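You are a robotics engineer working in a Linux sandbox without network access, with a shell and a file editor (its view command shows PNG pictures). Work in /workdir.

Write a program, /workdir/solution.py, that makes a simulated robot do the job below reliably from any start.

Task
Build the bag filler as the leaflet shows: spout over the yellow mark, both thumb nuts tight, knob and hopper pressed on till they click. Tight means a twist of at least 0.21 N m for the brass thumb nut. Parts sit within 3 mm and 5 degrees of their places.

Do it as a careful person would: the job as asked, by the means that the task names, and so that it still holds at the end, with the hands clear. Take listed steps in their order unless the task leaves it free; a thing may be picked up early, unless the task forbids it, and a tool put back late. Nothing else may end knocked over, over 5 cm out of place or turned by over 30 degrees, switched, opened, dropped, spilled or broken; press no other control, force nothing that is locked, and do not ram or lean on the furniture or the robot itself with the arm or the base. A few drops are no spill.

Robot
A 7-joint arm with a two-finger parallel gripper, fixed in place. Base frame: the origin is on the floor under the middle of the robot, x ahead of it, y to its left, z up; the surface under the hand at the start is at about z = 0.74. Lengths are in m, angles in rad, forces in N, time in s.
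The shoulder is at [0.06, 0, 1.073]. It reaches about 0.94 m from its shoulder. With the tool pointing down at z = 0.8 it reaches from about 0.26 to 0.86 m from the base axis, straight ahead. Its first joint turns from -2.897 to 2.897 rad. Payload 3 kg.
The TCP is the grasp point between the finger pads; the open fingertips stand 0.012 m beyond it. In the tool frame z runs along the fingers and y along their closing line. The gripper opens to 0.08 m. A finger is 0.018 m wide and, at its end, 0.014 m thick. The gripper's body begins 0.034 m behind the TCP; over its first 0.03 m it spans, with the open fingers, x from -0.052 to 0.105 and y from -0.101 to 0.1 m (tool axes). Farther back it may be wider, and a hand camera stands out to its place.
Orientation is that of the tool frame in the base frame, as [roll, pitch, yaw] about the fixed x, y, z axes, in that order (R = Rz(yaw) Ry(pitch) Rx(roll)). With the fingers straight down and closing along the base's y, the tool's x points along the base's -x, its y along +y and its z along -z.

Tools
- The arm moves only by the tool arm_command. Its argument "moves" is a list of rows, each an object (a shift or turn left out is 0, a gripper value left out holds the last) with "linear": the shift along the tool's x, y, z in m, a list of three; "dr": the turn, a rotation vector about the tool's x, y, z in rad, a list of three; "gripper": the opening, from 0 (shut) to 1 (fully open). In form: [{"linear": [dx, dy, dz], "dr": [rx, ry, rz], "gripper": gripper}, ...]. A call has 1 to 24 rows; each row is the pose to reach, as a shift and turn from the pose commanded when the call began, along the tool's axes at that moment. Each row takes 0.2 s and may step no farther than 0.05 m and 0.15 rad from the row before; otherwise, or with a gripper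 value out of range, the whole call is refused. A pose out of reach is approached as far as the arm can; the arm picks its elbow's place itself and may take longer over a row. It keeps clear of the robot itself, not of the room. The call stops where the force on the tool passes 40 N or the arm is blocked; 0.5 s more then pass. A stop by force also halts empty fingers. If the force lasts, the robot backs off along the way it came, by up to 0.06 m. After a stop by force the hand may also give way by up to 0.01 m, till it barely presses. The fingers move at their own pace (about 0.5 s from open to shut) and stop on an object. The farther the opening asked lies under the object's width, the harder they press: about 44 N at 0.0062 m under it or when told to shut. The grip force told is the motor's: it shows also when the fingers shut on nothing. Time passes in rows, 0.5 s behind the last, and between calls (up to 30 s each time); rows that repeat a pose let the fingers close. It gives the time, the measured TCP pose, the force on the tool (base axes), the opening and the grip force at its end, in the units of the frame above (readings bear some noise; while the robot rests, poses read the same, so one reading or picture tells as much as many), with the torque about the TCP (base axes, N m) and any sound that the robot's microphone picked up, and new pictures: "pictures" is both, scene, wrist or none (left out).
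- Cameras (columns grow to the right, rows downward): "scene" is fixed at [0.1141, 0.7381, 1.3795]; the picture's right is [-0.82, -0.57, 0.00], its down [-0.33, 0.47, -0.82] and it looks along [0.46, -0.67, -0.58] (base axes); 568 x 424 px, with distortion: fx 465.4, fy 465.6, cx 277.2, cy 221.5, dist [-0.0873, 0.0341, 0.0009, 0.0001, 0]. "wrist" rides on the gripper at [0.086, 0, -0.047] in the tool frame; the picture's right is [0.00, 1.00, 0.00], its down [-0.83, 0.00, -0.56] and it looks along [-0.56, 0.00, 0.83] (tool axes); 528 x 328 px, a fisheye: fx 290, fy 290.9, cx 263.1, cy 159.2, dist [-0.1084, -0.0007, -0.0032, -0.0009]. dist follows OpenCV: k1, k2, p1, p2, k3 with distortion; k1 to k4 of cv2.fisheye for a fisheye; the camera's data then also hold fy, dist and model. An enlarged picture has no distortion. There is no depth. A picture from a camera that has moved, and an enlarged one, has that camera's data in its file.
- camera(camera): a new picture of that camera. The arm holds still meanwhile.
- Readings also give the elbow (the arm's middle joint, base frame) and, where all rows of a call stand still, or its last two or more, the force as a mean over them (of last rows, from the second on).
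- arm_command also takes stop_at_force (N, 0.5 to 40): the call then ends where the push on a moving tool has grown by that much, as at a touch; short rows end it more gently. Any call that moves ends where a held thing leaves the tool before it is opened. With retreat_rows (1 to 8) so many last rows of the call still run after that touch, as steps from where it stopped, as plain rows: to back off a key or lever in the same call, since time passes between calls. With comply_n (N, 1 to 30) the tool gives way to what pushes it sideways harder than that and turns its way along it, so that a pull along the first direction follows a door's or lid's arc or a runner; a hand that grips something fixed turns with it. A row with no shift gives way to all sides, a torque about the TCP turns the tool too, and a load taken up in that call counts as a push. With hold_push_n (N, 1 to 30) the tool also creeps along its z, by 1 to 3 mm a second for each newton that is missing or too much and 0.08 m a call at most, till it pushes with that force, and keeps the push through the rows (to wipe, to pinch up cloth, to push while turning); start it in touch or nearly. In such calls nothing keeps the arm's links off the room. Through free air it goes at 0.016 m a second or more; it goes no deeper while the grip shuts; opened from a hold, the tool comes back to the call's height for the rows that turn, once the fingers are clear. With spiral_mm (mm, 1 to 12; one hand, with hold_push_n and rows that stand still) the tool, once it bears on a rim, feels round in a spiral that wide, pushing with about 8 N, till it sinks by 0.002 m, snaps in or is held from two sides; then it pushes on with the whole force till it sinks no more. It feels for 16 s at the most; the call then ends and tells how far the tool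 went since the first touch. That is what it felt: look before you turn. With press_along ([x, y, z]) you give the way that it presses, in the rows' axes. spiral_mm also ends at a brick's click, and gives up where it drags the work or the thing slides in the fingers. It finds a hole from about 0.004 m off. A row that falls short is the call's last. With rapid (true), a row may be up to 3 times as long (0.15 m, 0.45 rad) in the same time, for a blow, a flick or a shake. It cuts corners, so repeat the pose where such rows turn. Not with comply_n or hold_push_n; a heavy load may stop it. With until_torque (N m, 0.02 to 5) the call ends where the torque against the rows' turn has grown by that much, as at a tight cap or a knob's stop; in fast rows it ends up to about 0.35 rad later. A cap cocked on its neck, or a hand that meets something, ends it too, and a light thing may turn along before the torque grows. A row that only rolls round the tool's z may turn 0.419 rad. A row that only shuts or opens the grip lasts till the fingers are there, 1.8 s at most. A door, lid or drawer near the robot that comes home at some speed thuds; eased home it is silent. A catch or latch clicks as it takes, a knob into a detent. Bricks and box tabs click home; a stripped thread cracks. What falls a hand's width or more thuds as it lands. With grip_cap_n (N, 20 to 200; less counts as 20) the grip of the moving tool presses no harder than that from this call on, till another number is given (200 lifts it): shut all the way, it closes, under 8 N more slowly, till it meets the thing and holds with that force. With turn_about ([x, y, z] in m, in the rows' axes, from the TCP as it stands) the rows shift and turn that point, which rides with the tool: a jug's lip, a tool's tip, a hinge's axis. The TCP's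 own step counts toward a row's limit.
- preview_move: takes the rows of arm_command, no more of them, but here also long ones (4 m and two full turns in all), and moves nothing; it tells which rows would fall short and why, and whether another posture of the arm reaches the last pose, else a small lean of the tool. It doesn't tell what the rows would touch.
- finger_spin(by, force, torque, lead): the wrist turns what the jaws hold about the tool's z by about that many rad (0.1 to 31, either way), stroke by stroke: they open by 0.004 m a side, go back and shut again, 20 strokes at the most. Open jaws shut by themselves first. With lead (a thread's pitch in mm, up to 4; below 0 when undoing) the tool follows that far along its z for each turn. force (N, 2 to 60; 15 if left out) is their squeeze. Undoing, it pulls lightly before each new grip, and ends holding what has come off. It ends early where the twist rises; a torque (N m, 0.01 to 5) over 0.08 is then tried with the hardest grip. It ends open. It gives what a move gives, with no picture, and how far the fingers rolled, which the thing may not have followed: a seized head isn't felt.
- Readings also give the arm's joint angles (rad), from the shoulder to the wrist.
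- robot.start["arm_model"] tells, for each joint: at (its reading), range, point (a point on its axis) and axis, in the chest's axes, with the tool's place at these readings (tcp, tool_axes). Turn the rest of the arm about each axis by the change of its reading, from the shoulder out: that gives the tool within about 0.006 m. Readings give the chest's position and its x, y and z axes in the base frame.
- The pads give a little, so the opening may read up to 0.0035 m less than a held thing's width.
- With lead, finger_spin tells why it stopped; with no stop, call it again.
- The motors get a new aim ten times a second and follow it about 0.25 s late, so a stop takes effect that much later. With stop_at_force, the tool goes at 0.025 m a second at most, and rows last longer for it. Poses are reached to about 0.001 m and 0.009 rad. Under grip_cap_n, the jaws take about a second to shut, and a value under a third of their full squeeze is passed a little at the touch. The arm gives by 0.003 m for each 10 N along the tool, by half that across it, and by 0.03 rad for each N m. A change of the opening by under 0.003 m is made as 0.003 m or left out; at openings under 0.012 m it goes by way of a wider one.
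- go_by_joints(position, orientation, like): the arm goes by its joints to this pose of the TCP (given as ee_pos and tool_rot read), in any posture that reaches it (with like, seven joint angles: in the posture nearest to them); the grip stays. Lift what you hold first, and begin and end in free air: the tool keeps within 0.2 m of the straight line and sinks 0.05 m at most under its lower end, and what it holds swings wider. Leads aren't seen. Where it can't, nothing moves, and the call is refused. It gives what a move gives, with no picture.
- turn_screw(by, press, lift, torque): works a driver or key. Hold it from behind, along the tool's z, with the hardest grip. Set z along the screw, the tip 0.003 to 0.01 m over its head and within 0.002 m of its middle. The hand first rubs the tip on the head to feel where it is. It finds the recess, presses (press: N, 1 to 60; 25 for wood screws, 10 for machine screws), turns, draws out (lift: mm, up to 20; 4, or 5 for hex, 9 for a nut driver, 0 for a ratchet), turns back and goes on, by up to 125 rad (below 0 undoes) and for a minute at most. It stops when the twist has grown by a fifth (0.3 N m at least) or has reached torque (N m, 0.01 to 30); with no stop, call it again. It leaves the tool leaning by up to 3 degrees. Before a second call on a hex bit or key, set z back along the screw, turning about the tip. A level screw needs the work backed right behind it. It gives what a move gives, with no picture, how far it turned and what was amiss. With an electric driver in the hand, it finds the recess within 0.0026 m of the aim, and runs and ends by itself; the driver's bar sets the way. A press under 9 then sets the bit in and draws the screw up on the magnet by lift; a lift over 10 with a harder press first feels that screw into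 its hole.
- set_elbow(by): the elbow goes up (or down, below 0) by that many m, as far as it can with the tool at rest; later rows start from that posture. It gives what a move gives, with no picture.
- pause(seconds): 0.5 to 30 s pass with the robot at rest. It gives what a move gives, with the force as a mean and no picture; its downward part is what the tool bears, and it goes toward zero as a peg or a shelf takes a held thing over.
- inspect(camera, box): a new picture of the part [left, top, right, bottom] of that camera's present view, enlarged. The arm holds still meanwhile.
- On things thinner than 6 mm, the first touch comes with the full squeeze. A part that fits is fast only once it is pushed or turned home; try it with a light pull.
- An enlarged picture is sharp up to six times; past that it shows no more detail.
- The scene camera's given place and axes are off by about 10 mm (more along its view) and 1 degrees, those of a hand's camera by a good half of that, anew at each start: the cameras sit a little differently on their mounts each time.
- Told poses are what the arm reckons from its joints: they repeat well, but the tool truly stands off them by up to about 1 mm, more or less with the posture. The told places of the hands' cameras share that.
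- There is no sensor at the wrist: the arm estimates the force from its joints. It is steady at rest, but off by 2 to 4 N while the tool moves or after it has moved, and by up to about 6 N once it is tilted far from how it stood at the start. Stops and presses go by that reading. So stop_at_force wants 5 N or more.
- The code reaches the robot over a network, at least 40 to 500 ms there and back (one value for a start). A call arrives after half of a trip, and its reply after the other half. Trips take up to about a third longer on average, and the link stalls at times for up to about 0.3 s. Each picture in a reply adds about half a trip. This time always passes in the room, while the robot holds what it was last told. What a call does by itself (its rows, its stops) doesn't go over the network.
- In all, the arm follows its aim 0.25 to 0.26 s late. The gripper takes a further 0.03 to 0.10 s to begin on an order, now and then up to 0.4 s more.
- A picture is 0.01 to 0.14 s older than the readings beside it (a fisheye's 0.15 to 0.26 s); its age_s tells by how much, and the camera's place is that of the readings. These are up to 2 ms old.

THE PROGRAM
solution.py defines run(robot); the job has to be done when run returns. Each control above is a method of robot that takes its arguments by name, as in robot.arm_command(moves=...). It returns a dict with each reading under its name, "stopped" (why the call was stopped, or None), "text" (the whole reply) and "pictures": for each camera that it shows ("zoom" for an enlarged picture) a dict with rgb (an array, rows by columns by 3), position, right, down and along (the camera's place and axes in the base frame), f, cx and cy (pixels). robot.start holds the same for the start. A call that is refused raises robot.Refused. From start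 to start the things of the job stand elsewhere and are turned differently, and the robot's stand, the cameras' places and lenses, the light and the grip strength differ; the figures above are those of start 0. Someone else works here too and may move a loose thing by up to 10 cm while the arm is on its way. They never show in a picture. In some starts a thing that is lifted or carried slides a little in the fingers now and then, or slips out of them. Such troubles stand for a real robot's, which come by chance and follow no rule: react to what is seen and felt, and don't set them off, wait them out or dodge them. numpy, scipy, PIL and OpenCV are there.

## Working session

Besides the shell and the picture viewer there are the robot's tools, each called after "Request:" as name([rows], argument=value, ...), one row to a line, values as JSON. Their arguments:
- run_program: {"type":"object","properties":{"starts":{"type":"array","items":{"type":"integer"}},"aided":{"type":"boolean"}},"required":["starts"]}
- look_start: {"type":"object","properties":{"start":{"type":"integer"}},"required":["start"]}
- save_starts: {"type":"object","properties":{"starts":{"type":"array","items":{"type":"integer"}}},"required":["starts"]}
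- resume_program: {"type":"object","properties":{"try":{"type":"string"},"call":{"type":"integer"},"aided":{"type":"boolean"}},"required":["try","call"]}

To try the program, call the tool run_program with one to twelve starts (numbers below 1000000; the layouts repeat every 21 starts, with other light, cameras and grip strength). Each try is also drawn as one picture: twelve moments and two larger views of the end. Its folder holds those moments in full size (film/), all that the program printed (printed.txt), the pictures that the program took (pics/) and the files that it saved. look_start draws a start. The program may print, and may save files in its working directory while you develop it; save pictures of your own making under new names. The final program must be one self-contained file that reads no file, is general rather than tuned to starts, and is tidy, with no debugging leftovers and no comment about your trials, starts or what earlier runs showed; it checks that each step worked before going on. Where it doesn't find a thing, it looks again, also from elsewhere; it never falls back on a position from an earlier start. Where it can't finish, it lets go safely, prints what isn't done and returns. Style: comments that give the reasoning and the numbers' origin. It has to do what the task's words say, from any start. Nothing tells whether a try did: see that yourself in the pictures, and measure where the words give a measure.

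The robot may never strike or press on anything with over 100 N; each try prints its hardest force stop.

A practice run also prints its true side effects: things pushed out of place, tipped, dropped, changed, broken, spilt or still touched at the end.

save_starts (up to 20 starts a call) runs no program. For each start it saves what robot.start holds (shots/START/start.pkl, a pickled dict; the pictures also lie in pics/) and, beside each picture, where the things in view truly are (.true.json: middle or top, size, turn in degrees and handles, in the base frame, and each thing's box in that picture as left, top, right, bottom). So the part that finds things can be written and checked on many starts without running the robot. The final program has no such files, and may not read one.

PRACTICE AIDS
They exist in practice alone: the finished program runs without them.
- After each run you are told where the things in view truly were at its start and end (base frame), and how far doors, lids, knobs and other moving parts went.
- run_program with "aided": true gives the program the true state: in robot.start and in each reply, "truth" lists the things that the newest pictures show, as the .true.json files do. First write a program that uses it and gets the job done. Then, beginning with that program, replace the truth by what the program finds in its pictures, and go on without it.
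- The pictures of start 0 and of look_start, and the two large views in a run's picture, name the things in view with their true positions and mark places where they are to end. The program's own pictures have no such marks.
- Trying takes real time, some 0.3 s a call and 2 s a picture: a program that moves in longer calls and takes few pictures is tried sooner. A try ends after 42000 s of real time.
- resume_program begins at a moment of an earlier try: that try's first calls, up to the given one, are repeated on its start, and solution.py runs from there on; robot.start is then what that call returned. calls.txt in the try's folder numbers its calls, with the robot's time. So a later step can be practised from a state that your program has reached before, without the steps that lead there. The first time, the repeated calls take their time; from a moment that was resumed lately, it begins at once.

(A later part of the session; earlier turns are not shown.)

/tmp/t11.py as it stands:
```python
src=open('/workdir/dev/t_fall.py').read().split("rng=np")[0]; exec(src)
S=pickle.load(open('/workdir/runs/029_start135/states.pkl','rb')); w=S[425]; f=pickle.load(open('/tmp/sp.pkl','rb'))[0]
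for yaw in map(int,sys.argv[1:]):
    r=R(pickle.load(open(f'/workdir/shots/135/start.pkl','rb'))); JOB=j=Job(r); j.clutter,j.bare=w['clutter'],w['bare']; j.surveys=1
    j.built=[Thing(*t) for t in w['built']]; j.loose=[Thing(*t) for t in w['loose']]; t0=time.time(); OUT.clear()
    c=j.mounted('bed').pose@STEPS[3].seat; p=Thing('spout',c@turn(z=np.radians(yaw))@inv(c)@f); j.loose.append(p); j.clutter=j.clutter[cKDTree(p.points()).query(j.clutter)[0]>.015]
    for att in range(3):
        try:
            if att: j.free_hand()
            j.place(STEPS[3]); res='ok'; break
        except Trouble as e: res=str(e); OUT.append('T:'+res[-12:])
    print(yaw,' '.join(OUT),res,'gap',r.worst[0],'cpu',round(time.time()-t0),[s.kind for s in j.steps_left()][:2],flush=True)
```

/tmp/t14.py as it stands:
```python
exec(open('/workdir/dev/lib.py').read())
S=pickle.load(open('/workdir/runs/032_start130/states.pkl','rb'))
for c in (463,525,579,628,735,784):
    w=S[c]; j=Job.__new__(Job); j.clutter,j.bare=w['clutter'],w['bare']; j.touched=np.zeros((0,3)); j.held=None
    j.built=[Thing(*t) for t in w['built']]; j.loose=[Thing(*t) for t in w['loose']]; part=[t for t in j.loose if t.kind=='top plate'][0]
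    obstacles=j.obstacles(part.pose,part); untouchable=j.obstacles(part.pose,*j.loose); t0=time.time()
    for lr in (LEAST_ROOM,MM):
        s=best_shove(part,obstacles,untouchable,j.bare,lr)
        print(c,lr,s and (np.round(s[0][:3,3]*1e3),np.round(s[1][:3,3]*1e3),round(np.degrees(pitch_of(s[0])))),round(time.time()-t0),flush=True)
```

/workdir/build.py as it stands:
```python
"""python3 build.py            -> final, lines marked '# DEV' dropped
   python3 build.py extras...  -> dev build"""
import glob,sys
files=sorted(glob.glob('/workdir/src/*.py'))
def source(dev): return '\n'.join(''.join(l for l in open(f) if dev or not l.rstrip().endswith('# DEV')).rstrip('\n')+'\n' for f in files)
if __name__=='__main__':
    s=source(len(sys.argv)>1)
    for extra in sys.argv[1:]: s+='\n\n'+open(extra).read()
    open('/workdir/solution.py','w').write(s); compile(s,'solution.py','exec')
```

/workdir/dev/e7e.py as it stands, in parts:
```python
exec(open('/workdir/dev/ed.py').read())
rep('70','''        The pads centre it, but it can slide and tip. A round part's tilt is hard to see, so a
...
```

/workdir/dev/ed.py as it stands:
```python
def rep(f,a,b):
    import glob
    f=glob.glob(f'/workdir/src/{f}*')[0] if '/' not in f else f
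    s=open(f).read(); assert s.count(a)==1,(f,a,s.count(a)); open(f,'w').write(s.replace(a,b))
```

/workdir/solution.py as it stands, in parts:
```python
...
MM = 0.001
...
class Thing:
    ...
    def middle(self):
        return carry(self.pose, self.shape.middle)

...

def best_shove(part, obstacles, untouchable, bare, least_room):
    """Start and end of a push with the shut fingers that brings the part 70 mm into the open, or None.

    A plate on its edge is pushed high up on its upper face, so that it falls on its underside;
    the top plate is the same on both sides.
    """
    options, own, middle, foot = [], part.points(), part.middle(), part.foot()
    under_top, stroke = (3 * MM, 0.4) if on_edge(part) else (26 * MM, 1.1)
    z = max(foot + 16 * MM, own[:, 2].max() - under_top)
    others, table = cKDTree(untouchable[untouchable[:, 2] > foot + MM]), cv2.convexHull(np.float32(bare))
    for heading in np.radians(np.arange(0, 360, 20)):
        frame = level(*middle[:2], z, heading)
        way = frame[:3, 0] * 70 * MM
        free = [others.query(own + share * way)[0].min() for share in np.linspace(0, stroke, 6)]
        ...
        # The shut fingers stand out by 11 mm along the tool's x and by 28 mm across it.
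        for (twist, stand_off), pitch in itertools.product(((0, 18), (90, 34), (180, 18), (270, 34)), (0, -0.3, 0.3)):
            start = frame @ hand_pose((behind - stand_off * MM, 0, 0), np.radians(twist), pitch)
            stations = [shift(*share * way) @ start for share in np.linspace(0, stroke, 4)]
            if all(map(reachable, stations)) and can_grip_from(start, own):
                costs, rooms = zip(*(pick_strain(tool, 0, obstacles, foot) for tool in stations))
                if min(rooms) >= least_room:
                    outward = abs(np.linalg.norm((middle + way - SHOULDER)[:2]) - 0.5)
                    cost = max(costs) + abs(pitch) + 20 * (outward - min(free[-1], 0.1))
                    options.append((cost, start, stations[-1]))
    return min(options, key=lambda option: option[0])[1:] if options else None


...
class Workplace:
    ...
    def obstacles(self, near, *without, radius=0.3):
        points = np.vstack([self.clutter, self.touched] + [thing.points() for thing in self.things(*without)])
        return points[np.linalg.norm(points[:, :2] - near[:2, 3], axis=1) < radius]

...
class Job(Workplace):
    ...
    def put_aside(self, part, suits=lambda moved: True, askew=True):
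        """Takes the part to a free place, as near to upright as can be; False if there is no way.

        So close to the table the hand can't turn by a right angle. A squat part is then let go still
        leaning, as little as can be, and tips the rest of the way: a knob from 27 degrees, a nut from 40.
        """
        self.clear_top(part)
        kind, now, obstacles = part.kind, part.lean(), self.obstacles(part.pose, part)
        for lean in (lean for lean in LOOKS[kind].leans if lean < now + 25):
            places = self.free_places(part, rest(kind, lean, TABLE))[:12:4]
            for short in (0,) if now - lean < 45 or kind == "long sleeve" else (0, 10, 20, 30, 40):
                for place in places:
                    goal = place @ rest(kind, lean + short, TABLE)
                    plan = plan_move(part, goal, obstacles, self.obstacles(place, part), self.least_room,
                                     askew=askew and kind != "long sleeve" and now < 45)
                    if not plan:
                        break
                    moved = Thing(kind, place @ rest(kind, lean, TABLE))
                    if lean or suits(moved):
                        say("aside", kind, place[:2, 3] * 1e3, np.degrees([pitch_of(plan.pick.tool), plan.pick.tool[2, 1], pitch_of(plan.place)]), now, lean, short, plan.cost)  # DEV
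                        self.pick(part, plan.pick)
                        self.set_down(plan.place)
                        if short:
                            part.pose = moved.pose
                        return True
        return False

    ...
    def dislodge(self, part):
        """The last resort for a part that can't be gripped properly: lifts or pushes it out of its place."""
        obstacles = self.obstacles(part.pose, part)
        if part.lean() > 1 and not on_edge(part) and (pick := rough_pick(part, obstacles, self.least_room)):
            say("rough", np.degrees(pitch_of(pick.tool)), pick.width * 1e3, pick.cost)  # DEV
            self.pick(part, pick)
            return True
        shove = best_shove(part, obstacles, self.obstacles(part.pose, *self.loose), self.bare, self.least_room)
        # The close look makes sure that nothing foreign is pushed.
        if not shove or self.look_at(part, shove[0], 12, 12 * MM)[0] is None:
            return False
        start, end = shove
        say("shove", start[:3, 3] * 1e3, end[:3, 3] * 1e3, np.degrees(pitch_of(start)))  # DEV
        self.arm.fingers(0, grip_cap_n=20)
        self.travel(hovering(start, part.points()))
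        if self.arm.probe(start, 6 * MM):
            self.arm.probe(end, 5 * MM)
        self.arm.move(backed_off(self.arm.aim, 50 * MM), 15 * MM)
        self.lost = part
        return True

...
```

```bash
cd /workdir; python3 - <<'EOF'
exec(open('/workdir/dev/ed.py').read())
rep('50','def best_shove(part, obstacles, untouchable, bare, least_room):','def best_shove(part, came_from, obstacles, untouchable, bare, least_room):')
rep('50','''    the top plate is the same on both sides.
''','''    the top plate is the same on both sides. A second push should not undo the first.
''')
rep('50','''                    cost = max(costs) + abs(pitch) + 20 * (outward - min(free[-1], 0.1))
''','''                    back = np.linalg.norm((middle + way - came_from)[:2]) < 40 * MM
                    cost = max(costs) + abs(pitch) + 20 * (outward - min(free[-1], 0.1)) + 4 * back
''')
rep('70','''        shove = best_shove(part, obstacles, self.obstacles(part.pose, *self.loose), self.bare, self.least_room)
''','''        shove = best_shove(part, (self.lost or part).middle(), obstacles, self.obstacles(part.pose, *self.loose),
                           self.bare, self.least_room)
''')
EOF
sed -i 's/best_shove(part,obstacles/best_shove(part,np.array([.662,.158,.745]) if c>463 else part.middle(),obstacles/; s/for lr in (LEAST_ROOM,MM)/for lr in (LEAST_ROOM,)/' /tmp/t14.py
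export OMP_NUM_THREADS=1; (timeout 400 python3 dev/t_mock.py 31 33 35 37 39 > /tmp/m2.txt 2>&1 &); timeout 400 python3 /tmp/t14.py; timeout 300 python3 dev/t_fall.py 3 1 bed nut | cut -c1-200; sleep 120; cut -c1-330 /tmp/m2.txt; python3 build.py; python3 /tmp/lint.py; diff dev/solution_b7.txt solution.py | grep '^>' | cut -c3-
```

```text
463 0.0025 (array([650., 312., 756.]), array([656., 236., 756.]), -17) 9
525 0.0025 (array([650.,  62., 756.]), array([650., 139., 756.]), -17) 7
579 0.0025 (array([650., 366., 756.]), array([650., 289., 756.]), -17) 6
628 0.0025 (array([651.,  62., 756.]), array([650., 139., 756.]), -17) 6
735 0.0025 (array([651.,  62., 756.]), array([650., 139., 756.]), -17) 7
784 0.0025 (array([649., 366., 756.]), array([650., 289., 756.]), -17) 7
35 bed 90 r0.78 b0.17 T:grip the bed T:o be gripped T:o be gripped the bed lay too awkwardly to be gripped gap -0.0007 cpu 9
23 nut 90 r0.62 b0.11 ROUGH p-15 w22 T:o be gripped A-nut(90>0+30 p-15/45) PLAN0/0 ok gap 0.0059 cpu 12
35 nut 180 r0.74 b0.09 A-nut(180>90+40 p-10/39) A-nut(90>0+20 p45/-25) PLAN0/0 ok gap 0.002 cpu 49
31 lon0/0d36(c3.1 [ 0. -0. 93.] a0) lon0/0d36(c3.1 [-0.  0. 93.] a0) bed0/0 spo-30/-30d13(c3.0 [-0.  0. 46.] a0) sho-5/-5 ASIDE-top[10.  0. 10.] ASIDE-sho[30. -0. 15.] sho35/-55 sli5/5 top0/0 nut-5/-5 nut-10/-10 kno0/0 hop0/0 lid0/0 | left 0 calls 280 sim 663 gap 0.003 long sleeve carry 224 [ 19  34  26 145] (np.float64(0.018), 
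33 lon-15/-15d35(c4.2 [ 0.  0. 93.] a0) lon0/0d36(c3.1 [ 0.  0. 93.] a0) bed5/5 spo-30/-30d13(c3.0 [ 0. -0. 46.] a0) sho-30/-30 sho-10/-10 sli10/10 top0/0 nut-5/-5 nut-5/-5 kno-5/-5 hop0/0 lid0/0 | left 0 calls 251 sim 600 gap 0.0026 long sleeve carry 180 [ 11  15  29 125] (np.float64(0.015), 'bed') far 0.714 cpu 53 MB 106
35 lon-10/-10d36(c3.9 [-0. -0. 93.] a0) lon-5/-5d36(c3.6 [ 0. -0. 93.] a0) bed5/5d11(c3.3 [ 0.  0. 14.] a-5) spo-30/-30d13(c3.0 [ 0.  0. 46.] a0) sho0/0 sho0/0 sli0/0 top0/0 nut-10/-10 nut0/0 kno-10/-10 hop-10/-10 lid0/0 | left 0 calls 252 sim 598 gap 0.0029 long sleeve carry 183 [  9  17  21 136] (np.float64(0.018), 'bed') far 
unused def run
arg unused edges eye
from collections import Counter, namedtuple
SLIDE_TRAVEL = 24 * MM     # from the middle to a short sleeve, and 3 mm for the error of a look
                         [(9.1, 0), (4.4, 0)], rounded=True)),
    "knob": Look((0.95, 0.1, -0.8), (0.3, 0.25, 0.5), 21, 0, (0, 78, 180)),
    """Whether its core lies in another thing, or it would have to be sunk into what it stands on."""
    sole = np.r_[thing.middle()[:2], thing.foot() + 3 * MM]
    inside = [other.shape.holds(carry(inv(other.pose), np.vstack([sole, core]))) for other in others]
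    return any(held[0] or held.mean() > 0.2 for held in inside)
    "knob": [Grip(27, 0, 0, 23, (0, 105)), Grip(27, 0, 0, 14, FROM_BELOW)],
    shares, pitches = (0, -1, 1) if length.max() > 35 * MM else (0,), (0, -15, 15, -25, 30, -35, 45, 55, 65)
def best_shove(part, came_from, obstacles, untouchable, bare, least_room):
    the top plate is the same on both sides. A second push should not undo the first.
    for heading in yaw_of(part.pose) + np.radians(np.arange(0, 360, 10)):
                    back = np.linalg.norm((middle + way - came_from)[:2]) < 40 * MM
                    cost = max(costs) + abs(pitch) + 20 * (outward - min(free[-1], 0.1)) + 4 * back
    def droop(self):
        """A plate gripped off its middle may tip in the fingers: at 30 degrees its far end sinks by about this."""
        return 1.2 * np.hypot(*self.grasp[:2, 3]) if self.held and self.held.kind in PLATES else 0.0

        points, boxes = self.obstacles(tool), self.load_boxes()
        depths = np.linspace(0, self.droop(), round(self.droop() / 0.025) + 1)
        return min(body_gap(tool, points), *(gap(lifted(tool, -depth), boxes, points) for depth in depths))
    def measure(self, thing, views, along, across, up):
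        return fit(views, thing.shape, thing.pose, spans(along, across, up, tilts, tilts, turns),
                   others=self.occluders(thing, self.arm.pose), frame=level(*thing.middle(), yaw_of(thing.pose)))
        along = SLIDE_TRAVEL / MM if thing.kind == "slide" else across
            found, support = self.measure(thing, views[-1:], along, across, 2.5)
        found, thing.pose = self.measure(thing, views, 3, 3, 0)[0], before
            missing = sum(step.kind == kind for step in STEPS) - sum(thing.kind == kind for thing in self.built)
ATTEMPTS = 10       # for each step
COVERS = {"spout": "slide", "slide": "top plate"}


def is_seated(found, seat):
    return found is not None and np.linalg.norm((found - seat)[:3, 3]) < SEATED and found[2, 2] > np.cos(0.07)
    def check_way_up(self, part, found, support, views):
        """A nut or a knob looks much the same from both ends, but its widest part stands higher when
        the neck is down. That shows only where the sight slants, by 20 degrees or more."""
        others, eye = self.things(part), (self.arm.pose @ self.arm.mount)[:3, 3]
        if unit(eye - part.middle())[2] > np.cos(np.radians(20)):
            return
            return support - abs(grounded(Thing(part.kind, place), others) - place)[2, 3] / (25 * MM)
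        before, part.pose = part.pose, part.pose @ shift(z=part.shape.height) @ turn(y=np.pi)
        rival, rival_support = self.measure(part, views, 12, 12, 10)
            part.pose = grounded(Thing(part.kind, rival), others)
        part.pose = before
        reach = 40 if part.kind in PLATES else 12
        found, support = self.measure(part, views, reach, reach, 10)
        if part.kind in ("nut", "knob") and abs(found[2, 2]) > 0.9:
            for short in (0,) if now - lean < 45 or kind == "long sleeve" else (0, 10, 20, 30, 40):
        shove = best_shove(part, (self.lost or part).middle(), obstacles, self.obstacles(part.pose, *self.loose),
                           self.bare, self.least_room)
            # A plate that lies a little above the table may lean on something more than the survey tells.
            propped = part.kind in PLATES and 3 * MM < part.foot() - TABLE < 16 * MM
            ready = plan and not propped and (part.lean() < 1 or part.kind == "short sleeve")
    def draw_off(self, entry):
        """Lifts a part that didn't go on well clear of the entry's height; False if it binds on the way.

        A plate may have tipped with one hole on a rod, and would drag the base along on any move aside.
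        """
        arm = self.arm
        arm.probe(lifted(arm.aim, entry + 60 * MM - arm.aim[2, 3]), 5 * MM)
        self.feel_for_part()
        if arm.reply["stopped"]:
            return False
        self.follow_slide()
        return True

                self.travel(lifted(host.pose @ seat, step.entry + max(20 * MM, self.droop())) @ self.grasp)
            seated = host.pose @ seat @ self.grasp
            if self.lower(seated, step, plan.drop) or not self.draw_off(seated[2, 3] + step.entry):
    def seek(self, part, entry):
        """The pose of a part that is at its seat or has caught above or beside it, else None.
        A slanting sight shows its height.
        if found is not None:
            return found
        rise, others = min(entry, 40 * MM) / 2, self.occluders(part, self.arm.pose)
        found, support = fit(views, part.shape, lifted(part.pose, rise), spans(12, 12, rise / MM + 4, 10, 10, 4),
                             others=others)
        if part.kind == "spout" and support < SOME_SUPPORT:
            # It can also lie aslant in its hole, with its middle some 12 mm over the bed.
            middle = carry(part.pose, [0, 0, entry + 12 * MM])
            frames = [level(*middle, np.radians(yaw)) @ turn(y=np.radians(lean))
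                      for yaw in range(0, 360, 30) for lean in (30, 60, 90)]
            found, support = max((fit(views, part.shape, frame @ shift(*-part.shape.middle), spans(9, 9, 9, 15, 15),
                                      others=others, frame=frame) for frame in frames), key=lambda pair: pair[1])
        return found if support > SOME_SUPPORT else None

    def check_seat(self, part, step):
        """A part at its seat counts as mounted, and one that has caught stays loose. False if it is gone."""
        part.pose = self.mounted(step.host).pose @ step.seat
        found = self.seek(part, step.entry)
        self.loose.remove(part)
        if is_seated(found, part.pose):
            self.built.append(part)
            self.unfastened = step.sink > 0
        elif found is not None:
            part.pose = found
            self.loose.append(part)
            self.clutter = self.clutter[cKDTree(part.points()).query(self.clutter)[0] > 15 * MM]
        return found is not None
            if not self.check_seat(part, step):
                self.lost = part
                raise Trouble(f"the {part.kind} is not on its seat")
            if part in self.built:
    def review(self):
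        """The survey leaves out the seats, so a part that it misses is sought at its own.

        So are spout and slide until they are covered: they only lie there, and may have been knocked out.
        """
        lying = [thing.kind for thing in self.loose if thing.foot() < SKIM]
        self.built = [thing for thing in self.built if COVERS.get(thing.kind) not in lying]
        step = self.steps_left()[0]
        if not self.unfastened and all(thing.kind != step.kind for thing in self.loose):
            part = Thing(step.kind, self.mounted(step.host).pose @ step.seat)
            self.loose.append(part)
            for kind in dict.fromkeys(("base", step.host)):
                self.find_host(self.mounted(kind), self.arm.aim)
            self.check_seat(part, step)

        tool = self.hand_over(knob, grip.z * MM, yaw_of(plate.pose) + np.radians([90, -90]), FULL_OPENING)
            fits = self.measure(plate, views, 10, 10, 0), self.measure(knob, views, SLIDE_TRAVEL / MM, 10, 0)
            (plate_seen, knob_seen), supports = zip(*fits)
            opening = grip.width * MM + 2 * abs(off) + 3 * PLAY
        if part.kind == "nut" and not is_seated(self.seek(part, step.sink), part.pose):
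        done = Counter(thing.kind for thing in self.built[:len(self.built) - self.unfastened])
        return [step for n, step in enumerate(STEPS)
                if sum(earlier.kind == step.kind for earlier in STEPS[:n]) >= done[step.kind]]
        troubles, unsure = Counter(), True
        while (left := self.steps_left()) and troubles[len(left)] < ATTEMPTS:
                    self.review()
                    continue
                    self.place(left[0])
                    self.fasten(left[0])
                self.least_room, self.touched = LEAST_ROOM, self.touched[:0]
                print(f"Trouble with the {left[0].kind}: {trouble}.")
                troubles[len(left)] += 1
                unsure = not isinstance(trouble, WrongWayUp)
```

```bash
cd /workdir; python3 - <<'EOF'
exec(open('/workdir/dev/ed.py').read())
rep('70','''            for short in (0,) if now - lean < 45 or kind == "long sleeve" else (0, 10, 20, 30, 40):
''','''            most = 0 if now - lean < 45 or kind == "long sleeve" else 40 if kind == "knob" else 30
            for short in range(0, most + 1, 10):
''')
rep('70','''        leaning, as little as can be, and tips the rest of the way: a knob from 27 degrees, a nut from 40.
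''','''        leaning, as little as can be, and tips the rest of the way: a nut from 40 degrees, a knob from 27,
        and a knob that stood on its crown onto its side from 45.
''')
EOF
python3 build.py; python3 /tmp/lint.py; awk 'length>120' solution.py | wc -l; grep -n "DEV\|say(\|DBG\|RANKS\|open(\|truth" solution.py; rm -rf dev/src_b8; cp -r src dev/src_b8; cp solution.py dev/solution_b8.txt
export OMP_NUM_THREADS=1; (timeout 200 python3 dev/t_mock.py 37 39 > /tmp/m2.txt 2>&1 &); timeout 200 python3 /tmp/t11.py 0; timeout 150 python3 dev/t_mock.py 23 | cut -c1-300; sleep 45; cut -c1-300 /tmp/m2.txt
```

```text
unused def run
arg unused edges eye
0
0 A-spo(56>0+0 p26/-30) PLAN30/30 ok gap 0.0083 cpu 21 ['slide', 'top plate']
23 lon0/0d36(c3.3 [ 0. -0. 93.] a0) lon0/0d36(c3.1 [ 0.  0. 93.] a0) bed0/0 spo30/30d13(c3.0 [-0.  0. 46.] a0) sho0/0 sho-5/-5 sli0/0 top0/0 nut0/0 nut5/5 kno-5/-5 hop0/0 lid0/0 | left 0 calls 253 sim 610 gap 0.003 long sleeve carry 195 [ 21  14  28 132] (np.float64(0.018), 'long sleeve') far 0.707 
37 lon0/0d36(c3.2 [ 0. -0. 93.] a0) lon-10/-10d36(c4.0 [ 0. -0. 93.] a0) bed0/0 spo30/30d13(c3.0 [ 0.  0. 46.] a0) sho0/0 sho0/0 sli10/10 top15/15 nut5/5 nut5/5 kno0/0 hop0/0 lid0/0 | left 0 calls 253 sim 616 gap 0.0029 long sleeve carry 207 [ 15  20  38 134] (np.float64(0.018), 'hopper') far 0.714 
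```

```bash
cd /workdir && cmp solution.py dev/solution_b8.txt && echo same && wc solution.py && python3 /tmp/lint.py; ls runs | tail -5
```

```text
same
  2188  14211 112988 solution.py
unused def run
arg unused edges eye
027_start135
029_start135
030_start129
031_start135
032_start130
```

Request:
run_program(starts=[147,148,149,150,151,152,153,154,155,156,157,158])

```text
start 147: the program ran to its end; ended at 1177 s after 534 calls; force stops 0; side effects: none; picture: runs/033_start147/film.png
truly, at the start (base frame, m): filler base middle [0.579, 0.159, 0.827], turned -89.0 degrees; long sleeve middle [0.76, 0.245, 0.795], turned 90.0 degrees; short sleeve middle [0.801, 0.44, 0.764], turned 34.0 degrees; long sleeve middle [0.76, 0.065, 0.795], turned 90.0 degrees; short sleeve middle [0.492, 0.182, 0.753], turned 154.0 degrees; white slide bed middle [0.565, 0.345, 0.748], turned -2.0 degrees; steel spout middle [0.698, 0.0, 0.76], turned 95.0 degrees; green portion slide middle [0.543, -0.084, 0.756], turned -27.0 degrees; grey top plate middle [0.69, 0.442, 0.745], turned 11.0 degrees; green hopper lid middle [0.514, -0.261, 0.756], turned -48.0 degrees; brass thumb nut middle [0.682, 0.197, 0.748], turned -133.0 degrees; brass thumb nut middle [0.662, -0.072, 0.748], turned -15.0 degrees; red slide knob middle [0.696, 0.093, 0.756], turned 82.0 degrees; hopper middle [0.709, -0.165, 0.779], turned -175.0 degrees
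truly, at the end (base frame, m): filler base middle [0.579, 0.159, 0.827], turned -89.0 degrees; long sleeve middle [0.577, 0.259, 0.801], turned 102.0 degrees; short sleeve middle [0.576, 0.259, 0.872], turned -68.0 degrees; long sleeve middle [0.58, 0.059, 0.801], turned 92.0 degrees; white slide bed middle [0.579, 0.16, 0.857], turned -89.0 degrees; steel spout middle [0.578, 0.2, 0.837], turned 31.0 degrees; green portion slide middle [0.563, 0.16, 0.875], turned -89.0 degrees; grey top plate middle [0.578, 0.16, 0.891], turned 91.0 degrees; green hopper lid middle [0.578, 0.159, 0.973], turned -1.0 degrees; brass thumb nut middle [0.576, 0.259, 0.904], turned 93.0 degrees; brass thumb nut middle [0.581, 0.059, 0.904], turned 76.0 degrees; red slide knob middle [0.536, 0.134, 0.893], turned -82.0 degrees; hopper middle [0.578, 0.16, 0.925], turned -143.0 degrees; peg board middle [0.76, 0.155, 0.755], turned -90.0 degrees; leaflet middle [0.902, 0.162, 0.873], turned -90.0 degrees
Trouble with the top plate: the top plate is not where it was seen.
The bag filler is built.

start 148: the program ran to its end; ended at 2165 s after 955 calls; force stops 0; side effects: none; picture: runs/033_start148/film.png
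truly, at the start (base frame, m): filler base middle [0.575, 0.255, 0.827], turned -90.0 degrees; long sleeve middle [0.746, 0.343, 0.795], turned 94.0 degrees; short sleeve middle [0.426, 0.225, 0.753], turned 65.0 degrees; long sleeve middle [0.759, 0.164, 0.795], turned 94.0 degrees; short sleeve middle [0.442, 0.285, 0.753], turned -88.0 degrees; white slide bed middle [0.606, 0.436, 0.748], turned -6.0 degrees; steel spout middle [0.68, -0.124, 0.76], turned -147.0 degrees; green portion slide middle [0.598, 0.057, 0.756], turned 179.0 degrees; grey top plate middle [0.702, 0.566, 0.745], turned -17.0 degrees; green hopper lid middle [0.462, -0.095, 0.756], turned -128.0 degrees; brass thumb nut middle [0.672, 0.275, 0.748], turned 73.0 degrees; brass thumb nut middle [0.666, 0.177, 0.748], turned -19.0 degrees; red slide knob middle [0.346, 0.15, 0.756], turned -16.0 degrees; hopper middle [0.748, 0.054, 0.779], turned 170.0 degrees
truly, at the end (base frame, m): filler base middle [0.574, 0.255, 0.827], turned -90.0 degrees; long sleeve middle [0.574, 0.356, 0.801], turned 97.0 degrees; short sleeve middle [0.575, 0.155, 0.872], turned 37.0 degrees; long sleeve middle [0.575, 0.155, 0.801], turned 94.0 degrees; white slide bed middle [0.574, 0.255, 0.857], turned -89.0 degrees; green portion slide middle [0.558, 0.254, 0.875], turned -89.0 degrees; grey top plate middle [0.574, 0.255, 0.891], turned -90.0 degrees; green hopper lid middle [0.481, 0.129, 0.756], turned -122.0 degrees; brass thumb nut middle [0.574, 0.355, 0.904], turned -39.0 degrees; brass thumb nut middle [0.575, 0.155, 0.904], turned -139.0 degrees; red slide knob middle [0.531, 0.228, 0.893], turned -91.0 degrees; hopper middle [0.574, 0.255, 0.925], turned -157.0 degrees
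Trouble with the lid: the lid slipped out of the fingers.
Trouble with the lid: the lid is not where it was seen.
Trouble with the lid: the lid is not where it was seen.
Trouble with the lid: the lid is not where it was seen.
Trouble with the lid: no lid is to be seen.
Trouble with the lid: the lid is not where it was seen.
Trouble with the lid: the lid is not where it was seen.
Trouble with the lid: the lid is not where it was seen.
Trouble with the lid: no lid is to be seen.
Trouble with the lid: the lid is not where it was seen.
Not done: lid.

start 149: the program ran to its end; ended at 1293 s after 551 calls; force stops 0; side effects: none; picture: runs/033_start149/film.png
truly, at the start (base frame, m): filler base middle [0.305, 0.481, 0.827], turned -45.0 degrees; long sleeve middle [0.416, 0.701, 0.795], turned 130.0 degrees; short sleeve middle [0.444, 0.477, 0.753], turned 53.0 degrees; long sleeve middle [0.533, 0.564, 0.795], turned 130.0 degrees; short sleeve middle [0.367, 0.628, 0.753], turned 127.0 degrees; white slide bed middle [0.265, 0.687, 0.748], turned 43.0 degrees; steel spout middle [0.49, 0.435, 0.76], turned -47.0 degrees; green portion slide middle [0.538, 0.355, 0.756], turned 52.0 degrees; grey top plate middle [0.184, 0.771, 0.745], turned 65.0 degrees; green hopper lid middle [0.652, 0.273, 0.756], turned -49.0 degrees; brass thumb nut middle [0.654, 0.499, 0.748], turned 144.0 degrees; brass thumb nut middle [0.409, 0.564, 0.748], turned 139.0 degrees; red slide knob middle [0.308, 0.625, 0.756], turned 118.0 degrees; hopper middle [0.738, 0.418, 0.779], turned -172.0 degrees
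truly, at the end (base frame, m): filler base middle [0.304, 0.481, 0.827], turned -45.0 degrees; long sleeve middle [0.233, 0.552, 0.801], turned 143.0 degrees; white slide bed middle [0.304, 0.481, 0.857], turned -45.0 degrees; steel spout middle [0.276, 0.509, 0.837], turned -105.0 degrees; green portion slide middle [0.292, 0.47, 0.875], turned -44.0 degrees; grey top plate middle [0.303, 0.48, 0.891], turned 135.0 degrees; green hopper lid middle [0.303, 0.48, 0.973], turned 28.0 degrees; brass thumb nut middle [0.375, 0.41, 0.904], turned 143.0 degrees; brass thumb nut middle [0.233, 0.551, 0.904], turned -25.0 degrees; red slide knob middle [0.292, 0.432, 0.893], turned -61.0 degrees; hopper middle [0.303, 0.48, 0.925], turned -152.0 degrees; peg board middle [0.475, 0.632, 0.755], turned -50.0 degrees
Trouble with the nut: the nut slipped out of the fingers.
The bag filler is built.

start 150: the program ran to its end; ended at 1570 s after 675 calls; force stops 0; side effects: none; picture: runs/033_start150/film.png
truly, at the start (base frame, m): filler base middle [0.511, -0.156, 0.827], turned 145.0 degrees; long sleeve middle [0.757, -0.3, 0.795], turned 48.0 degrees; short sleeve middle [0.771, -0.198, 0.753], turned -102.0 degrees; long sleeve middle [0.637, -0.435, 0.795], turned 48.0 degrees; short sleeve middle [0.716, -0.33, 0.761], turned 78.0 degrees; white slide bed middle [0.658, -0.054, 0.748], turned -54.0 degrees; steel spout middle [0.538, -0.339, 0.76], turned 145.0 degrees; green portion slide middle [0.355, -0.396, 0.756], turned -52.0 degrees; grey top plate middle [0.83, -0.057, 0.745], turned -44.0 degrees; green hopper lid middle [0.189, -0.485, 0.756], turned -51.0 degrees; brass thumb nut middle [0.584, -0.388, 0.748], turned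 26.0 degrees; brass thumb nut middle [0.653, -0.263, 0.748], turned 130.0 degrees; red slide knob middle [0.31, -0.538, 0.756], turned 146.0 degrees; hopper middle [0.447, -0.534, 0.779], turned 27.0 degrees; grinding cone middle [0.283, -0.643, 0.783], turned -135.0 degrees; wooden mill drawer middle [0.17, -0.672, 0.762], turned -135.0 degrees
truly, at the end (base frame, m): filler base middle [0.509, -0.161, 0.827], turned 145.0 degrees; long sleeve middle [0.591, -0.219, 0.801], turned 53.0 degrees; short sleeve middle [0.428, -0.103, 0.872], turned -107.0 degrees; long sleeve middle [0.428, -0.103, 0.801], turned 70.0 degrees; short sleeve middle [0.59, -0.219, 0.872], turned -14.0 degrees; white slide bed middle [0.509, -0.162, 0.857], turned 145.0 degrees; steel spout middle [0.541, -0.185, 0.837], turned -125.0 degrees; green portion slide middle [0.519, -0.149, 0.875], turned 145.0 degrees; grey top plate middle [0.509, -0.161, 0.891], turned -35.0 degrees; green hopper lid middle [0.509, -0.162, 0.973], turned 4.0 degrees; brass thumb nut middle [0.428, -0.103, 0.904], turned 25.0 degrees; brass thumb nut middle [0.591, -0.219, 0.904], turned -13.0 degrees; red slide knob middle [0.513, -0.112, 0.893], turned -40.0 degrees; hopper middle [0.509, -0.161, 0.925], turned 50.0 degrees
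Trouble with the spout: the spout is not where it was seen.
Trouble with the short sleeve: the fingers did not get round the short sleeve.
Trouble with the knob: the fingers did not get round the knob.
The bag filler is built.

start 151: the program ran to its end; ended at 1099 s after 492 calls; force stops 0; side effects: none; picture: runs/033_start151/film.png
truly, at the start (base frame, m): filler base middle [0.575, 0.155, 0.827], turned -90.0 degrees; long sleeve middle [0.76, 0.241, 0.795], turned 88.0 degrees; short sleeve middle [0.664, 0.2, 0.753], turned 109.0 degrees; long sleeve middle [0.753, 0.061, 0.795], turned 88.0 degrees; short sleeve middle [0.671, 0.261, 0.753], turned 15.0 degrees; white slide bed middle [0.597, 0.343, 0.748], turned -4.0 degrees; steel spout middle [0.684, -0.204, 0.76], turned -21.0 degrees; green portion slide middle [0.605, -0.028, 0.756], turned -3.0 degrees; grey top plate middle [0.649, 0.45, 0.745], turned 2.0 degrees; green hopper lid middle [0.41, -0.109, 0.756], turned -105.0 degrees; brass thumb nut middle [0.689, 0.059, 0.748], turned -34.0 degrees; brass thumb nut middle [0.417, 0.144, 0.748], turned -100.0 degrees; red slide knob middle [0.741, -0.183, 0.756], turned 180.0 degrees; hopper middle [0.742, -0.059, 0.779], turned 88.0 degrees; wooden mill drawer middle [0.596, -0.405, 0.762], turned -90.0 degrees; grinding cone middle [0.655, -0.305, 0.783], turned -90.0 degrees
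truly, at the end (base frame, m): filler base middle [0.575, 0.156, 0.827], turned -89.0 degrees; long sleeve middle [0.573, 0.256, 0.801], turned 96.0 degrees; white slide bed middle [0.575, 0.156, 0.857], turned -90.0 degrees; steel spout middle [0.575, 0.196, 0.837], turned -30.0 degrees; green portion slide middle [0.559, 0.156, 0.875], turned -89.0 degrees; grey top plate middle [0.575, 0.156, 0.891], turned 91.0 degrees; green hopper lid middle [0.574, 0.156, 0.973], turned -74.0 degrees; brass thumb nut middle [0.576, 0.056, 0.904], turned -168.0 degrees; brass thumb nut middle [0.574, 0.256, 0.904], turned -48.0 degrees; red slide knob middle [0.532, 0.129, 0.893], turned 150.0 degrees; hopper middle [0.575, 0.156, 0.925], turned 105.0 degrees; peg board middle [0.756, 0.151, 0.755], turned -92.0 degrees; leaflet middle [0.909, 0.187, 0.873], turned -90.0 degrees
The bag filler is built.

start 152: the program ran to its end; ended at 1059 s after 492 calls; force stops 0; side effects: none; picture: runs/033_start152/film.png
truly, at the start (base frame, m): filler base middle [0.573, 0.205, 0.827], turned -89.0 degrees; long sleeve middle [0.745, 0.289, 0.795], turned 89.0 degrees; short sleeve middle [0.58, 0.468, 0.749], turned 149.0 degrees; long sleeve middle [0.743, 0.109, 0.795], turned 89.0 degrees; short sleeve middle [0.762, 0.374, 0.753], turned 36.0 degrees; white slide bed middle [0.581, 0.381, 0.748], turned -1.0 degrees; steel spout middle [0.739, -0.014, 0.76], turned -9.0 degrees; green portion slide middle [0.616, -0.034, 0.756], turned 9.0 degrees; grey top plate middle [0.574, 0.517, 0.745], turned -17.0 degrees; green hopper lid middle [0.403, -0.014, 0.756], turned 79.0 degrees; brass thumb nut middle [0.682, 0.092, 0.748], turned -18.0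 degrees; brass thumb nut middle [0.668, 0.263, 0.748], turned 110.0 degrees; red slide knob middle [0.468, 0.148, 0.756], turned -1.0 degrees; hopper middle [0.762, -0.164, 0.779], turned -160.0 degrees; peg board middle [0.744, 0.199, 0.755], turned -91.0 degrees
truly, at the end (base frame, m): filler base middle [0.573, 0.205, 0.827], turned -89.0 degrees; long sleeve middle [0.571, 0.305, 0.801], turned 90.0 degrees; long sleeve middle [0.574, 0.105, 0.801], turned 85.0 degrees; short sleeve middle [0.572, 0.305, 0.872], turned 98.0 degrees; white slide bed middle [0.573, 0.204, 0.857], turned -89.0 degrees; steel spout middle [0.573, 0.244, 0.837], turned -59.0 degrees; green portion slide middle [0.557, 0.205, 0.875], turned -89.0 degrees; grey top plate middle [0.573, 0.205, 0.891], turned -89.0 degrees; green hopper lid middle [0.573, 0.204, 0.973], turned 95.0 degrees; brass thumb nut middle [0.574, 0.105, 0.904], turned -153.0 degrees; brass thumb nut middle [0.571, 0.305, 0.904], turned -15.0 degrees; red slide knob middle [0.53, 0.178, 0.893], turned -15.0 degrees; hopper middle [0.573, 0.205, 0.925], turned -114.0 degrees; peg board middle [0.744, 0.199, 0.755], turned -91.0 degrees; leaflet middle [0.9, 0.201, 0.873], turned -90.0 degrees
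The bag filler is built.

start 153: the program ran to its end; ended at 1147 s after 559 calls; force stops 0; side effects: none; picture: runs/033_start153/film.png
truly, at the start (base frame, m): filler base middle [0.575, 0.305, 0.827], turned -90.0 degrees; long sleeve middle [0.77, 0.42, 0.795], turned 91.0 degrees; short sleeve middle [0.634, 0.665, 0.753], turned -2.0 degrees; long sleeve middle [0.774, 0.24, 0.795], turned 91.0 degrees; short sleeve middle [0.705, 0.185, 0.753], turned -179.0 degrees; white slide bed middle [0.606, 0.523, 0.748], turned -8.0 degrees; steel spout middle [0.681, 0.292, 0.76], turned -127.0 degrees; green portion slide middle [0.525, 0.094, 0.756], turned 4.0 degrees; grey top plate middle [0.678, 0.62, 0.745], turned 4.0 degrees; green hopper lid middle [0.54, -0.067, 0.756], turned -129.0 degrees; brass thumb nut middle [0.441, 0.312, 0.748], turned 70.0 degrees; brass thumb nut middle [0.71, 0.133, 0.748], turned -128.0 degrees; red slide knob middle [0.477, 0.425, 0.756], turned -147.0 degrees; hopper middle [0.772, 0.015, 0.779], turned 10.0 degrees
truly, at the end (base frame, m): filler base middle [0.574, 0.305, 0.827], turned -90.0 degrees; long sleeve middle [0.575, 0.405, 0.801], turned 143.0 degrees; long sleeve middle [0.574, 0.205, 0.801], turned 106.0 degrees; short sleeve middle [0.575, 0.405, 0.872], turned 120.0 degrees; white slide bed middle [0.575, 0.306, 0.857], turned -90.0 degrees; steel spout middle [0.575, 0.346, 0.837], turned 90.0 degrees; green portion slide middle [0.558, 0.306, 0.875], turned -90.0 degrees; grey top plate middle [0.575, 0.305, 0.891], turned -90.0 degrees; green hopper lid middle [0.575, 0.304, 0.973], turned -88.0 degrees; brass thumb nut middle [0.574, 0.405, 0.904], turned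 146.0 degrees; brass thumb nut middle [0.574, 0.205, 0.904], turned -38.0 degrees; red slide knob middle [0.531, 0.28, 0.893], turned -148.0 degrees; hopper middle [0.575, 0.305, 0.925], turned 40.0 degrees; peg board middle [0.772, 0.33, 0.755], turned -89.0 degrees; leaflet middle [0.912, 0.318, 0.873], turned -90.0 degrees
Trouble with the slide: the slide slipped out of the fingers.
The bag filler is built.

start 154: the program ran to its end; ended at 1089 s after 481 calls; force stops 0; side effects: none; picture: runs/033_start154/film.png
truly, at the start (base frame, m): filler base middle [0.574, 0.104, 0.827], turned -92.0 degrees; long sleeve middle [0.751, 0.184, 0.795], turned 98.0 degrees; short sleeve middle [0.63, 0.432, 0.764], turned -71.0 degrees; long sleeve middle [0.777, 0.006, 0.795], turned 98.0 degrees; short sleeve middle [0.467, 0.016, 0.753], turned 18.0 degrees; white slide bed middle [0.553, 0.308, 0.748], turned 174.0 degrees; steel spout middle [0.671, 0.004, 0.76], turned 110.0 degrees; green portion slide middle [0.527, -0.085, 0.756], turned 3.0 degrees; grey top plate middle [0.61, 0.416, 0.745], turned 8.0 degrees; green hopper lid middle [0.515, -0.225, 0.756], turned 12.0 degrees; brass thumb nut middle [0.743, 0.33, 0.748], turned -13.0 degrees; brass thumb nut middle [0.693, 0.203, 0.748], turned -176.0 degrees; red slide knob middle [0.756, -0.084, 0.756], turned 156.0 degrees; hopper middle [0.739, -0.21, 0.779], turned -45.0 degrees; grinding cone middle [0.655, -0.355, 0.783], turned -90.0 degrees; wooden mill drawer middle [0.596, -0.455, 0.762], turned -90.0 degrees
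truly, at the end (base frame, m): filler base middle [0.574, 0.104, 0.827], turned -92.0 degrees; long sleeve middle [0.577, 0.204, 0.801], turned 111.0 degrees; short sleeve middle [0.577, 0.205, 0.872], turned -74.0 degrees; long sleeve middle [0.571, 0.005, 0.801], turned 93.0 degrees; white slide bed middle [0.574, 0.104, 0.857], turned -91.0 degrees; steel spout middle [0.574, 0.144, 0.837], turned 59.0 degrees; green portion slide middle [0.557, 0.106, 0.875], turned -91.0 degrees; grey top plate middle [0.573, 0.105, 0.891], turned 88.0 degrees; green hopper lid middle [0.573, 0.105, 0.973], turned 56.0 degrees; brass thumb nut middle [0.571, 0.005, 0.904], turned -75.0 degrees; brass thumb nut middle [0.577, 0.204, 0.904], turned 49.0 degrees; red slide knob middle [0.529, 0.081, 0.893], turned 110.0 degrees; hopper middle [0.573, 0.105, 0.925], turned -18.0 degrees; peg board middle [0.764, 0.095, 0.755], turned -82.0 degrees
The bag filler is built.

start 155: the program ran to its end; ended at 1067 s after 538 calls; force stops 0; side effects: none; picture: runs/033_start155/film.png
truly, at the start (base frame, m): filler base middle [0.574, 0.111, 0.827], turned -93.0 degrees; long sleeve middle [0.754, 0.181, 0.795], turned 94.0 degrees; short sleeve middle [0.769, 0.252, 0.753], turned 67.0 degrees; long sleeve middle [0.768, 0.002, 0.795], turned 94.0 degrees; short sleeve middle [0.695, 0.135, 0.753], turned 51.0 degrees; white slide bed middle [0.668, 0.332, 0.748], turned -3.0 degrees; steel spout middle [0.679, -0.018, 0.76], turned 92.0 degrees; green portion slide middle [0.641, -0.105, 0.756], turned 2.0 degrees; grey top plate middle [0.555, 0.433, 0.745], turned -3.0 degrees; green hopper lid middle [0.65, -0.22, 0.756], turned -14.0 degrees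; brass thumb nut middle [0.715, 0.247, 0.748], turned 101.0 degrees; brass thumb nut middle [0.753, -0.102, 0.748], turned -38.0 degrees; red slide knob middle [0.398, 0.01, 0.756], turned 141.0 degrees; hopper middle [0.8, -0.239, 0.779], turned 67.0 degrees
truly, at the end (base frame, m): filler base middle [0.573, 0.111, 0.827], turned -92.0 degrees; long sleeve middle [0.577, 0.211, 0.801], turned 104.0 degrees; short sleeve middle [0.569, 0.012, 0.872], turned 102.0 degrees; long sleeve middle [0.568, 0.012, 0.801], turned 80.0 degrees; white slide bed middle [0.572, 0.111, 0.857], turned -93.0 degrees; steel spout middle [0.574, 0.151, 0.837], turned 27.0 degrees; green portion slide middle [0.556, 0.113, 0.875], turned -93.0 degrees; grey top plate middle [0.573, 0.112, 0.891], turned 87.0 degrees; green hopper lid middle [0.573, 0.112, 0.973], turned 13.0 degrees; brass thumb nut middle [0.577, 0.211, 0.904], turned 109.0 degrees; brass thumb nut middle [0.569, 0.011, 0.904], turned -72.0 degrees; red slide knob middle [0.528, 0.088, 0.893], turned -146.0 degrees; hopper middle [0.573, 0.112, 0.925], turned 95.0 degrees; peg board middle [0.761, 0.092, 0.755], turned -86.0 degrees
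Trouble with the nut: the nut slipped out of the fingers.
The bag filler is built.

start 156: the program ran to its end; ended at 1017 s after 496 calls; force stops 0; side effects: none; picture: runs/033_start156/film.png
truly, at the start (base frame, m): filler base middle [0.638, 0.148, 0.827], turned -87.0 degrees; long sleeve middle [0.81, 0.245, 0.795], turned 90.0 degrees; short sleeve middle [0.753, 0.267, 0.753], turned 146.0 degrees; long sleeve middle [0.81, 0.065, 0.795], turned 90.0 degrees; short sleeve middle [0.732, 0.045, 0.753], turned -54.0 degrees; white slide bed middle [0.69, 0.35, 0.748], turned 0.0 degrees; steel spout middle [0.79, -0.001, 0.76], turned -171.0 degrees; green portion slide middle [0.645, -0.047, 0.756], turned 0.0 degrees; grey top plate middle [0.617, 0.466, 0.745], turned 17.0 degrees; green hopper lid middle [0.529, -0.231, 0.756], turned -55.0 degrees; brass thumb nut middle [0.466, 0.098, 0.748], turned -45.0 degrees; brass thumb nut middle [0.531, -0.009, 0.748], turned 91.0 degrees; red slide knob middle [0.727, 0.177, 0.756], turned 27.0 degrees; hopper middle [0.778, -0.099, 0.779], turned -178.0 degrees; peg board middle [0.81, 0.155, 0.755], turned -90.0 degrees
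truly, at the end (base frame, m): filler base middle [0.638, 0.148, 0.827], turned -87.0 degrees; long sleeve middle [0.633, 0.248, 0.801], turned 73.0 degrees; long sleeve middle [0.643, 0.049, 0.801], turned 95.0 degrees; short sleeve middle [0.643, 0.048, 0.872], turned -158.0 degrees; white slide bed middle [0.638, 0.148, 0.857], turned -87.0 degrees; steel spout middle [0.636, 0.188, 0.837], turned 93.0 degrees; green portion slide middle [0.621, 0.148, 0.875], turned -87.0 degrees; grey top plate middle [0.638, 0.149, 0.891], turned 93.0 degrees; green hopper lid middle [0.638, 0.149, 0.973], turned -8.0 degrees; brass thumb nut middle [0.634, 0.248, 0.904], turned -41.0 degrees; brass thumb nut middle [0.643, 0.049, 0.904], turned 108.0 degrees; red slide knob middle [0.595, 0.121, 0.893], turned -150.0 degrees; hopper middle [0.638, 0.149, 0.925], turned -160.0 degrees; peg board middle [0.81, 0.155, 0.755], turned -90.0 degrees; leaflet middle [0.96, 0.162, 0.873], turned -92.0 degrees
The bag filler is built.

start 157: the program ran to its end; ended at 1348 s after 657 calls; force stops 0; side effects: none; picture: runs/033_start157/film.png
truly, at the start (base frame, m): filler base middle [0.575, 0.205, 0.827], turned -90.0 degrees; long sleeve middle [0.761, 0.248, 0.795], turned 89.0 degrees; short sleeve middle [0.759, 0.466, 0.749], turned -173.0 degrees; long sleeve middle [0.758, 0.068, 0.795], turned 89.0 degrees; short sleeve middle [0.474, 0.136, 0.753], turned 154.0 degrees; white slide bed middle [0.585, 0.432, 0.748], turned 0.0 degrees; steel spout middle [0.655, 0.025, 0.76], turned 90.0 degrees; green portion slide middle [0.529, -0.026, 0.756], turned 3.0 degrees; grey top plate middle [0.698, 0.516, 0.745], turned -4.0 degrees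; green hopper lid middle [0.494, -0.183, 0.756], turned 129.0 degrees; brass thumb nut middle [0.699, 0.278, 0.748], turned -103.0 degrees; brass thumb nut middle [0.667, 0.133, 0.748], turned 156.0 degrees; red slide knob middle [0.681, -0.148, 0.756], turned -102.0 degrees; hopper middle [0.79, -0.119, 0.779], turned -176.0 degrees; peg board middle [0.759, 0.158, 0.755], turned -91.0 degrees
truly, at the end (base frame, m): filler base middle [0.575, 0.205, 0.827], turned -90.0 degrees; long sleeve middle [0.575, 0.305, 0.801], turned 95.0 degrees; long sleeve middle [0.574, 0.105, 0.801], turned 104.0 degrees; white slide bed middle [0.575, 0.205, 0.857], turned -90.0 degrees; steel spout middle [0.575, 0.245, 0.837], turned -150.0 degrees; green portion slide middle [0.559, 0.205, 0.875], turned -90.0 degrees; grey top plate middle [0.574, 0.205, 0.891], turned -90.0 degrees; green hopper lid middle [0.575, 0.205, 0.973], turned 174.0 degrees; brass thumb nut middle [0.575, 0.305, 0.904], turned 141.0 degrees; brass thumb nut middle [0.574, 0.105, 0.904], turned 24.0 degrees; red slide knob middle [0.532, 0.179, 0.893], turned -116.0 degrees; hopper middle [0.574, 0.205, 0.925], turned -148.0 degrees; peg board middle [0.759, 0.158, 0.755], turned -91.0 degrees
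Trouble with the spout: the spout slipped out of the fingers.
Trouble with the spout: the spout is not where it was seen.
The bag filler is built.

start 158: the program ran to its end; ended at 940 s after 479 calls; force stops 0; side effects: none; picture: runs/033_start158/film.png
truly, at the start (base frame, m): filler base middle [0.351, 0.349, 0.827], turned -45.0 degrees; long sleeve middle [0.534, 0.636, 0.795], turned 124.0 degrees; short sleeve middle [0.429, 0.58, 0.753], turned 0.0 degrees; long sleeve middle [0.635, 0.487, 0.795], turned 124.0 degrees; short sleeve middle [0.38, 0.463, 0.753], turned -21.0 degrees; white slide bed middle [0.343, 0.619, 0.748], turned 50.0 degrees; steel spout middle [0.53, 0.464, 0.76], turned 136.0 degrees; green portion slide middle [0.595, 0.337, 0.756], turned 52.0 degrees; grey top plate middle [0.221, 0.647, 0.745], turned 55.0 degrees; green hopper lid middle [0.701, 0.167, 0.756], turned -50.0 degrees; brass thumb nut middle [0.359, 0.518, 0.748], turned 128.0 degrees; brass thumb nut middle [0.468, 0.125, 0.748], turned 37.0 degrees; red slide knob middle [0.474, 0.706, 0.756], turned -58.0 degrees; hopper middle [0.809, 0.343, 0.779], turned 153.0 degrees
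truly, at the end (base frame, m): filler base middle [0.35, 0.348, 0.827], turned -45.0 degrees; long sleeve middle [0.279, 0.419, 0.801], turned 139.0 degrees; short sleeve middle [0.42, 0.277, 0.872], turned -31.0 degrees; long sleeve middle [0.421, 0.277, 0.801], turned 93.0 degrees; white slide bed middle [0.35, 0.348, 0.857], turned -45.0 degrees; steel spout middle [0.322, 0.377, 0.837], turned 75.0 degrees; green portion slide middle [0.339, 0.337, 0.875], turned -45.0 degrees; grey top plate middle [0.35, 0.348, 0.891], turned 135.0 degrees; green hopper lid middle [0.35, 0.349, 0.973], turned -20.0 degrees; brass thumb nut middle [0.28, 0.419, 0.904], turned 12.0 degrees; brass thumb nut middle [0.421, 0.277, 0.904], turned 52.0 degrees; red slide knob middle [0.338, 0.299, 0.893], turned -73.0 degrees; hopper middle [0.35, 0.348, 0.925], turned 153.0 degrees
The bag filler is built.
```

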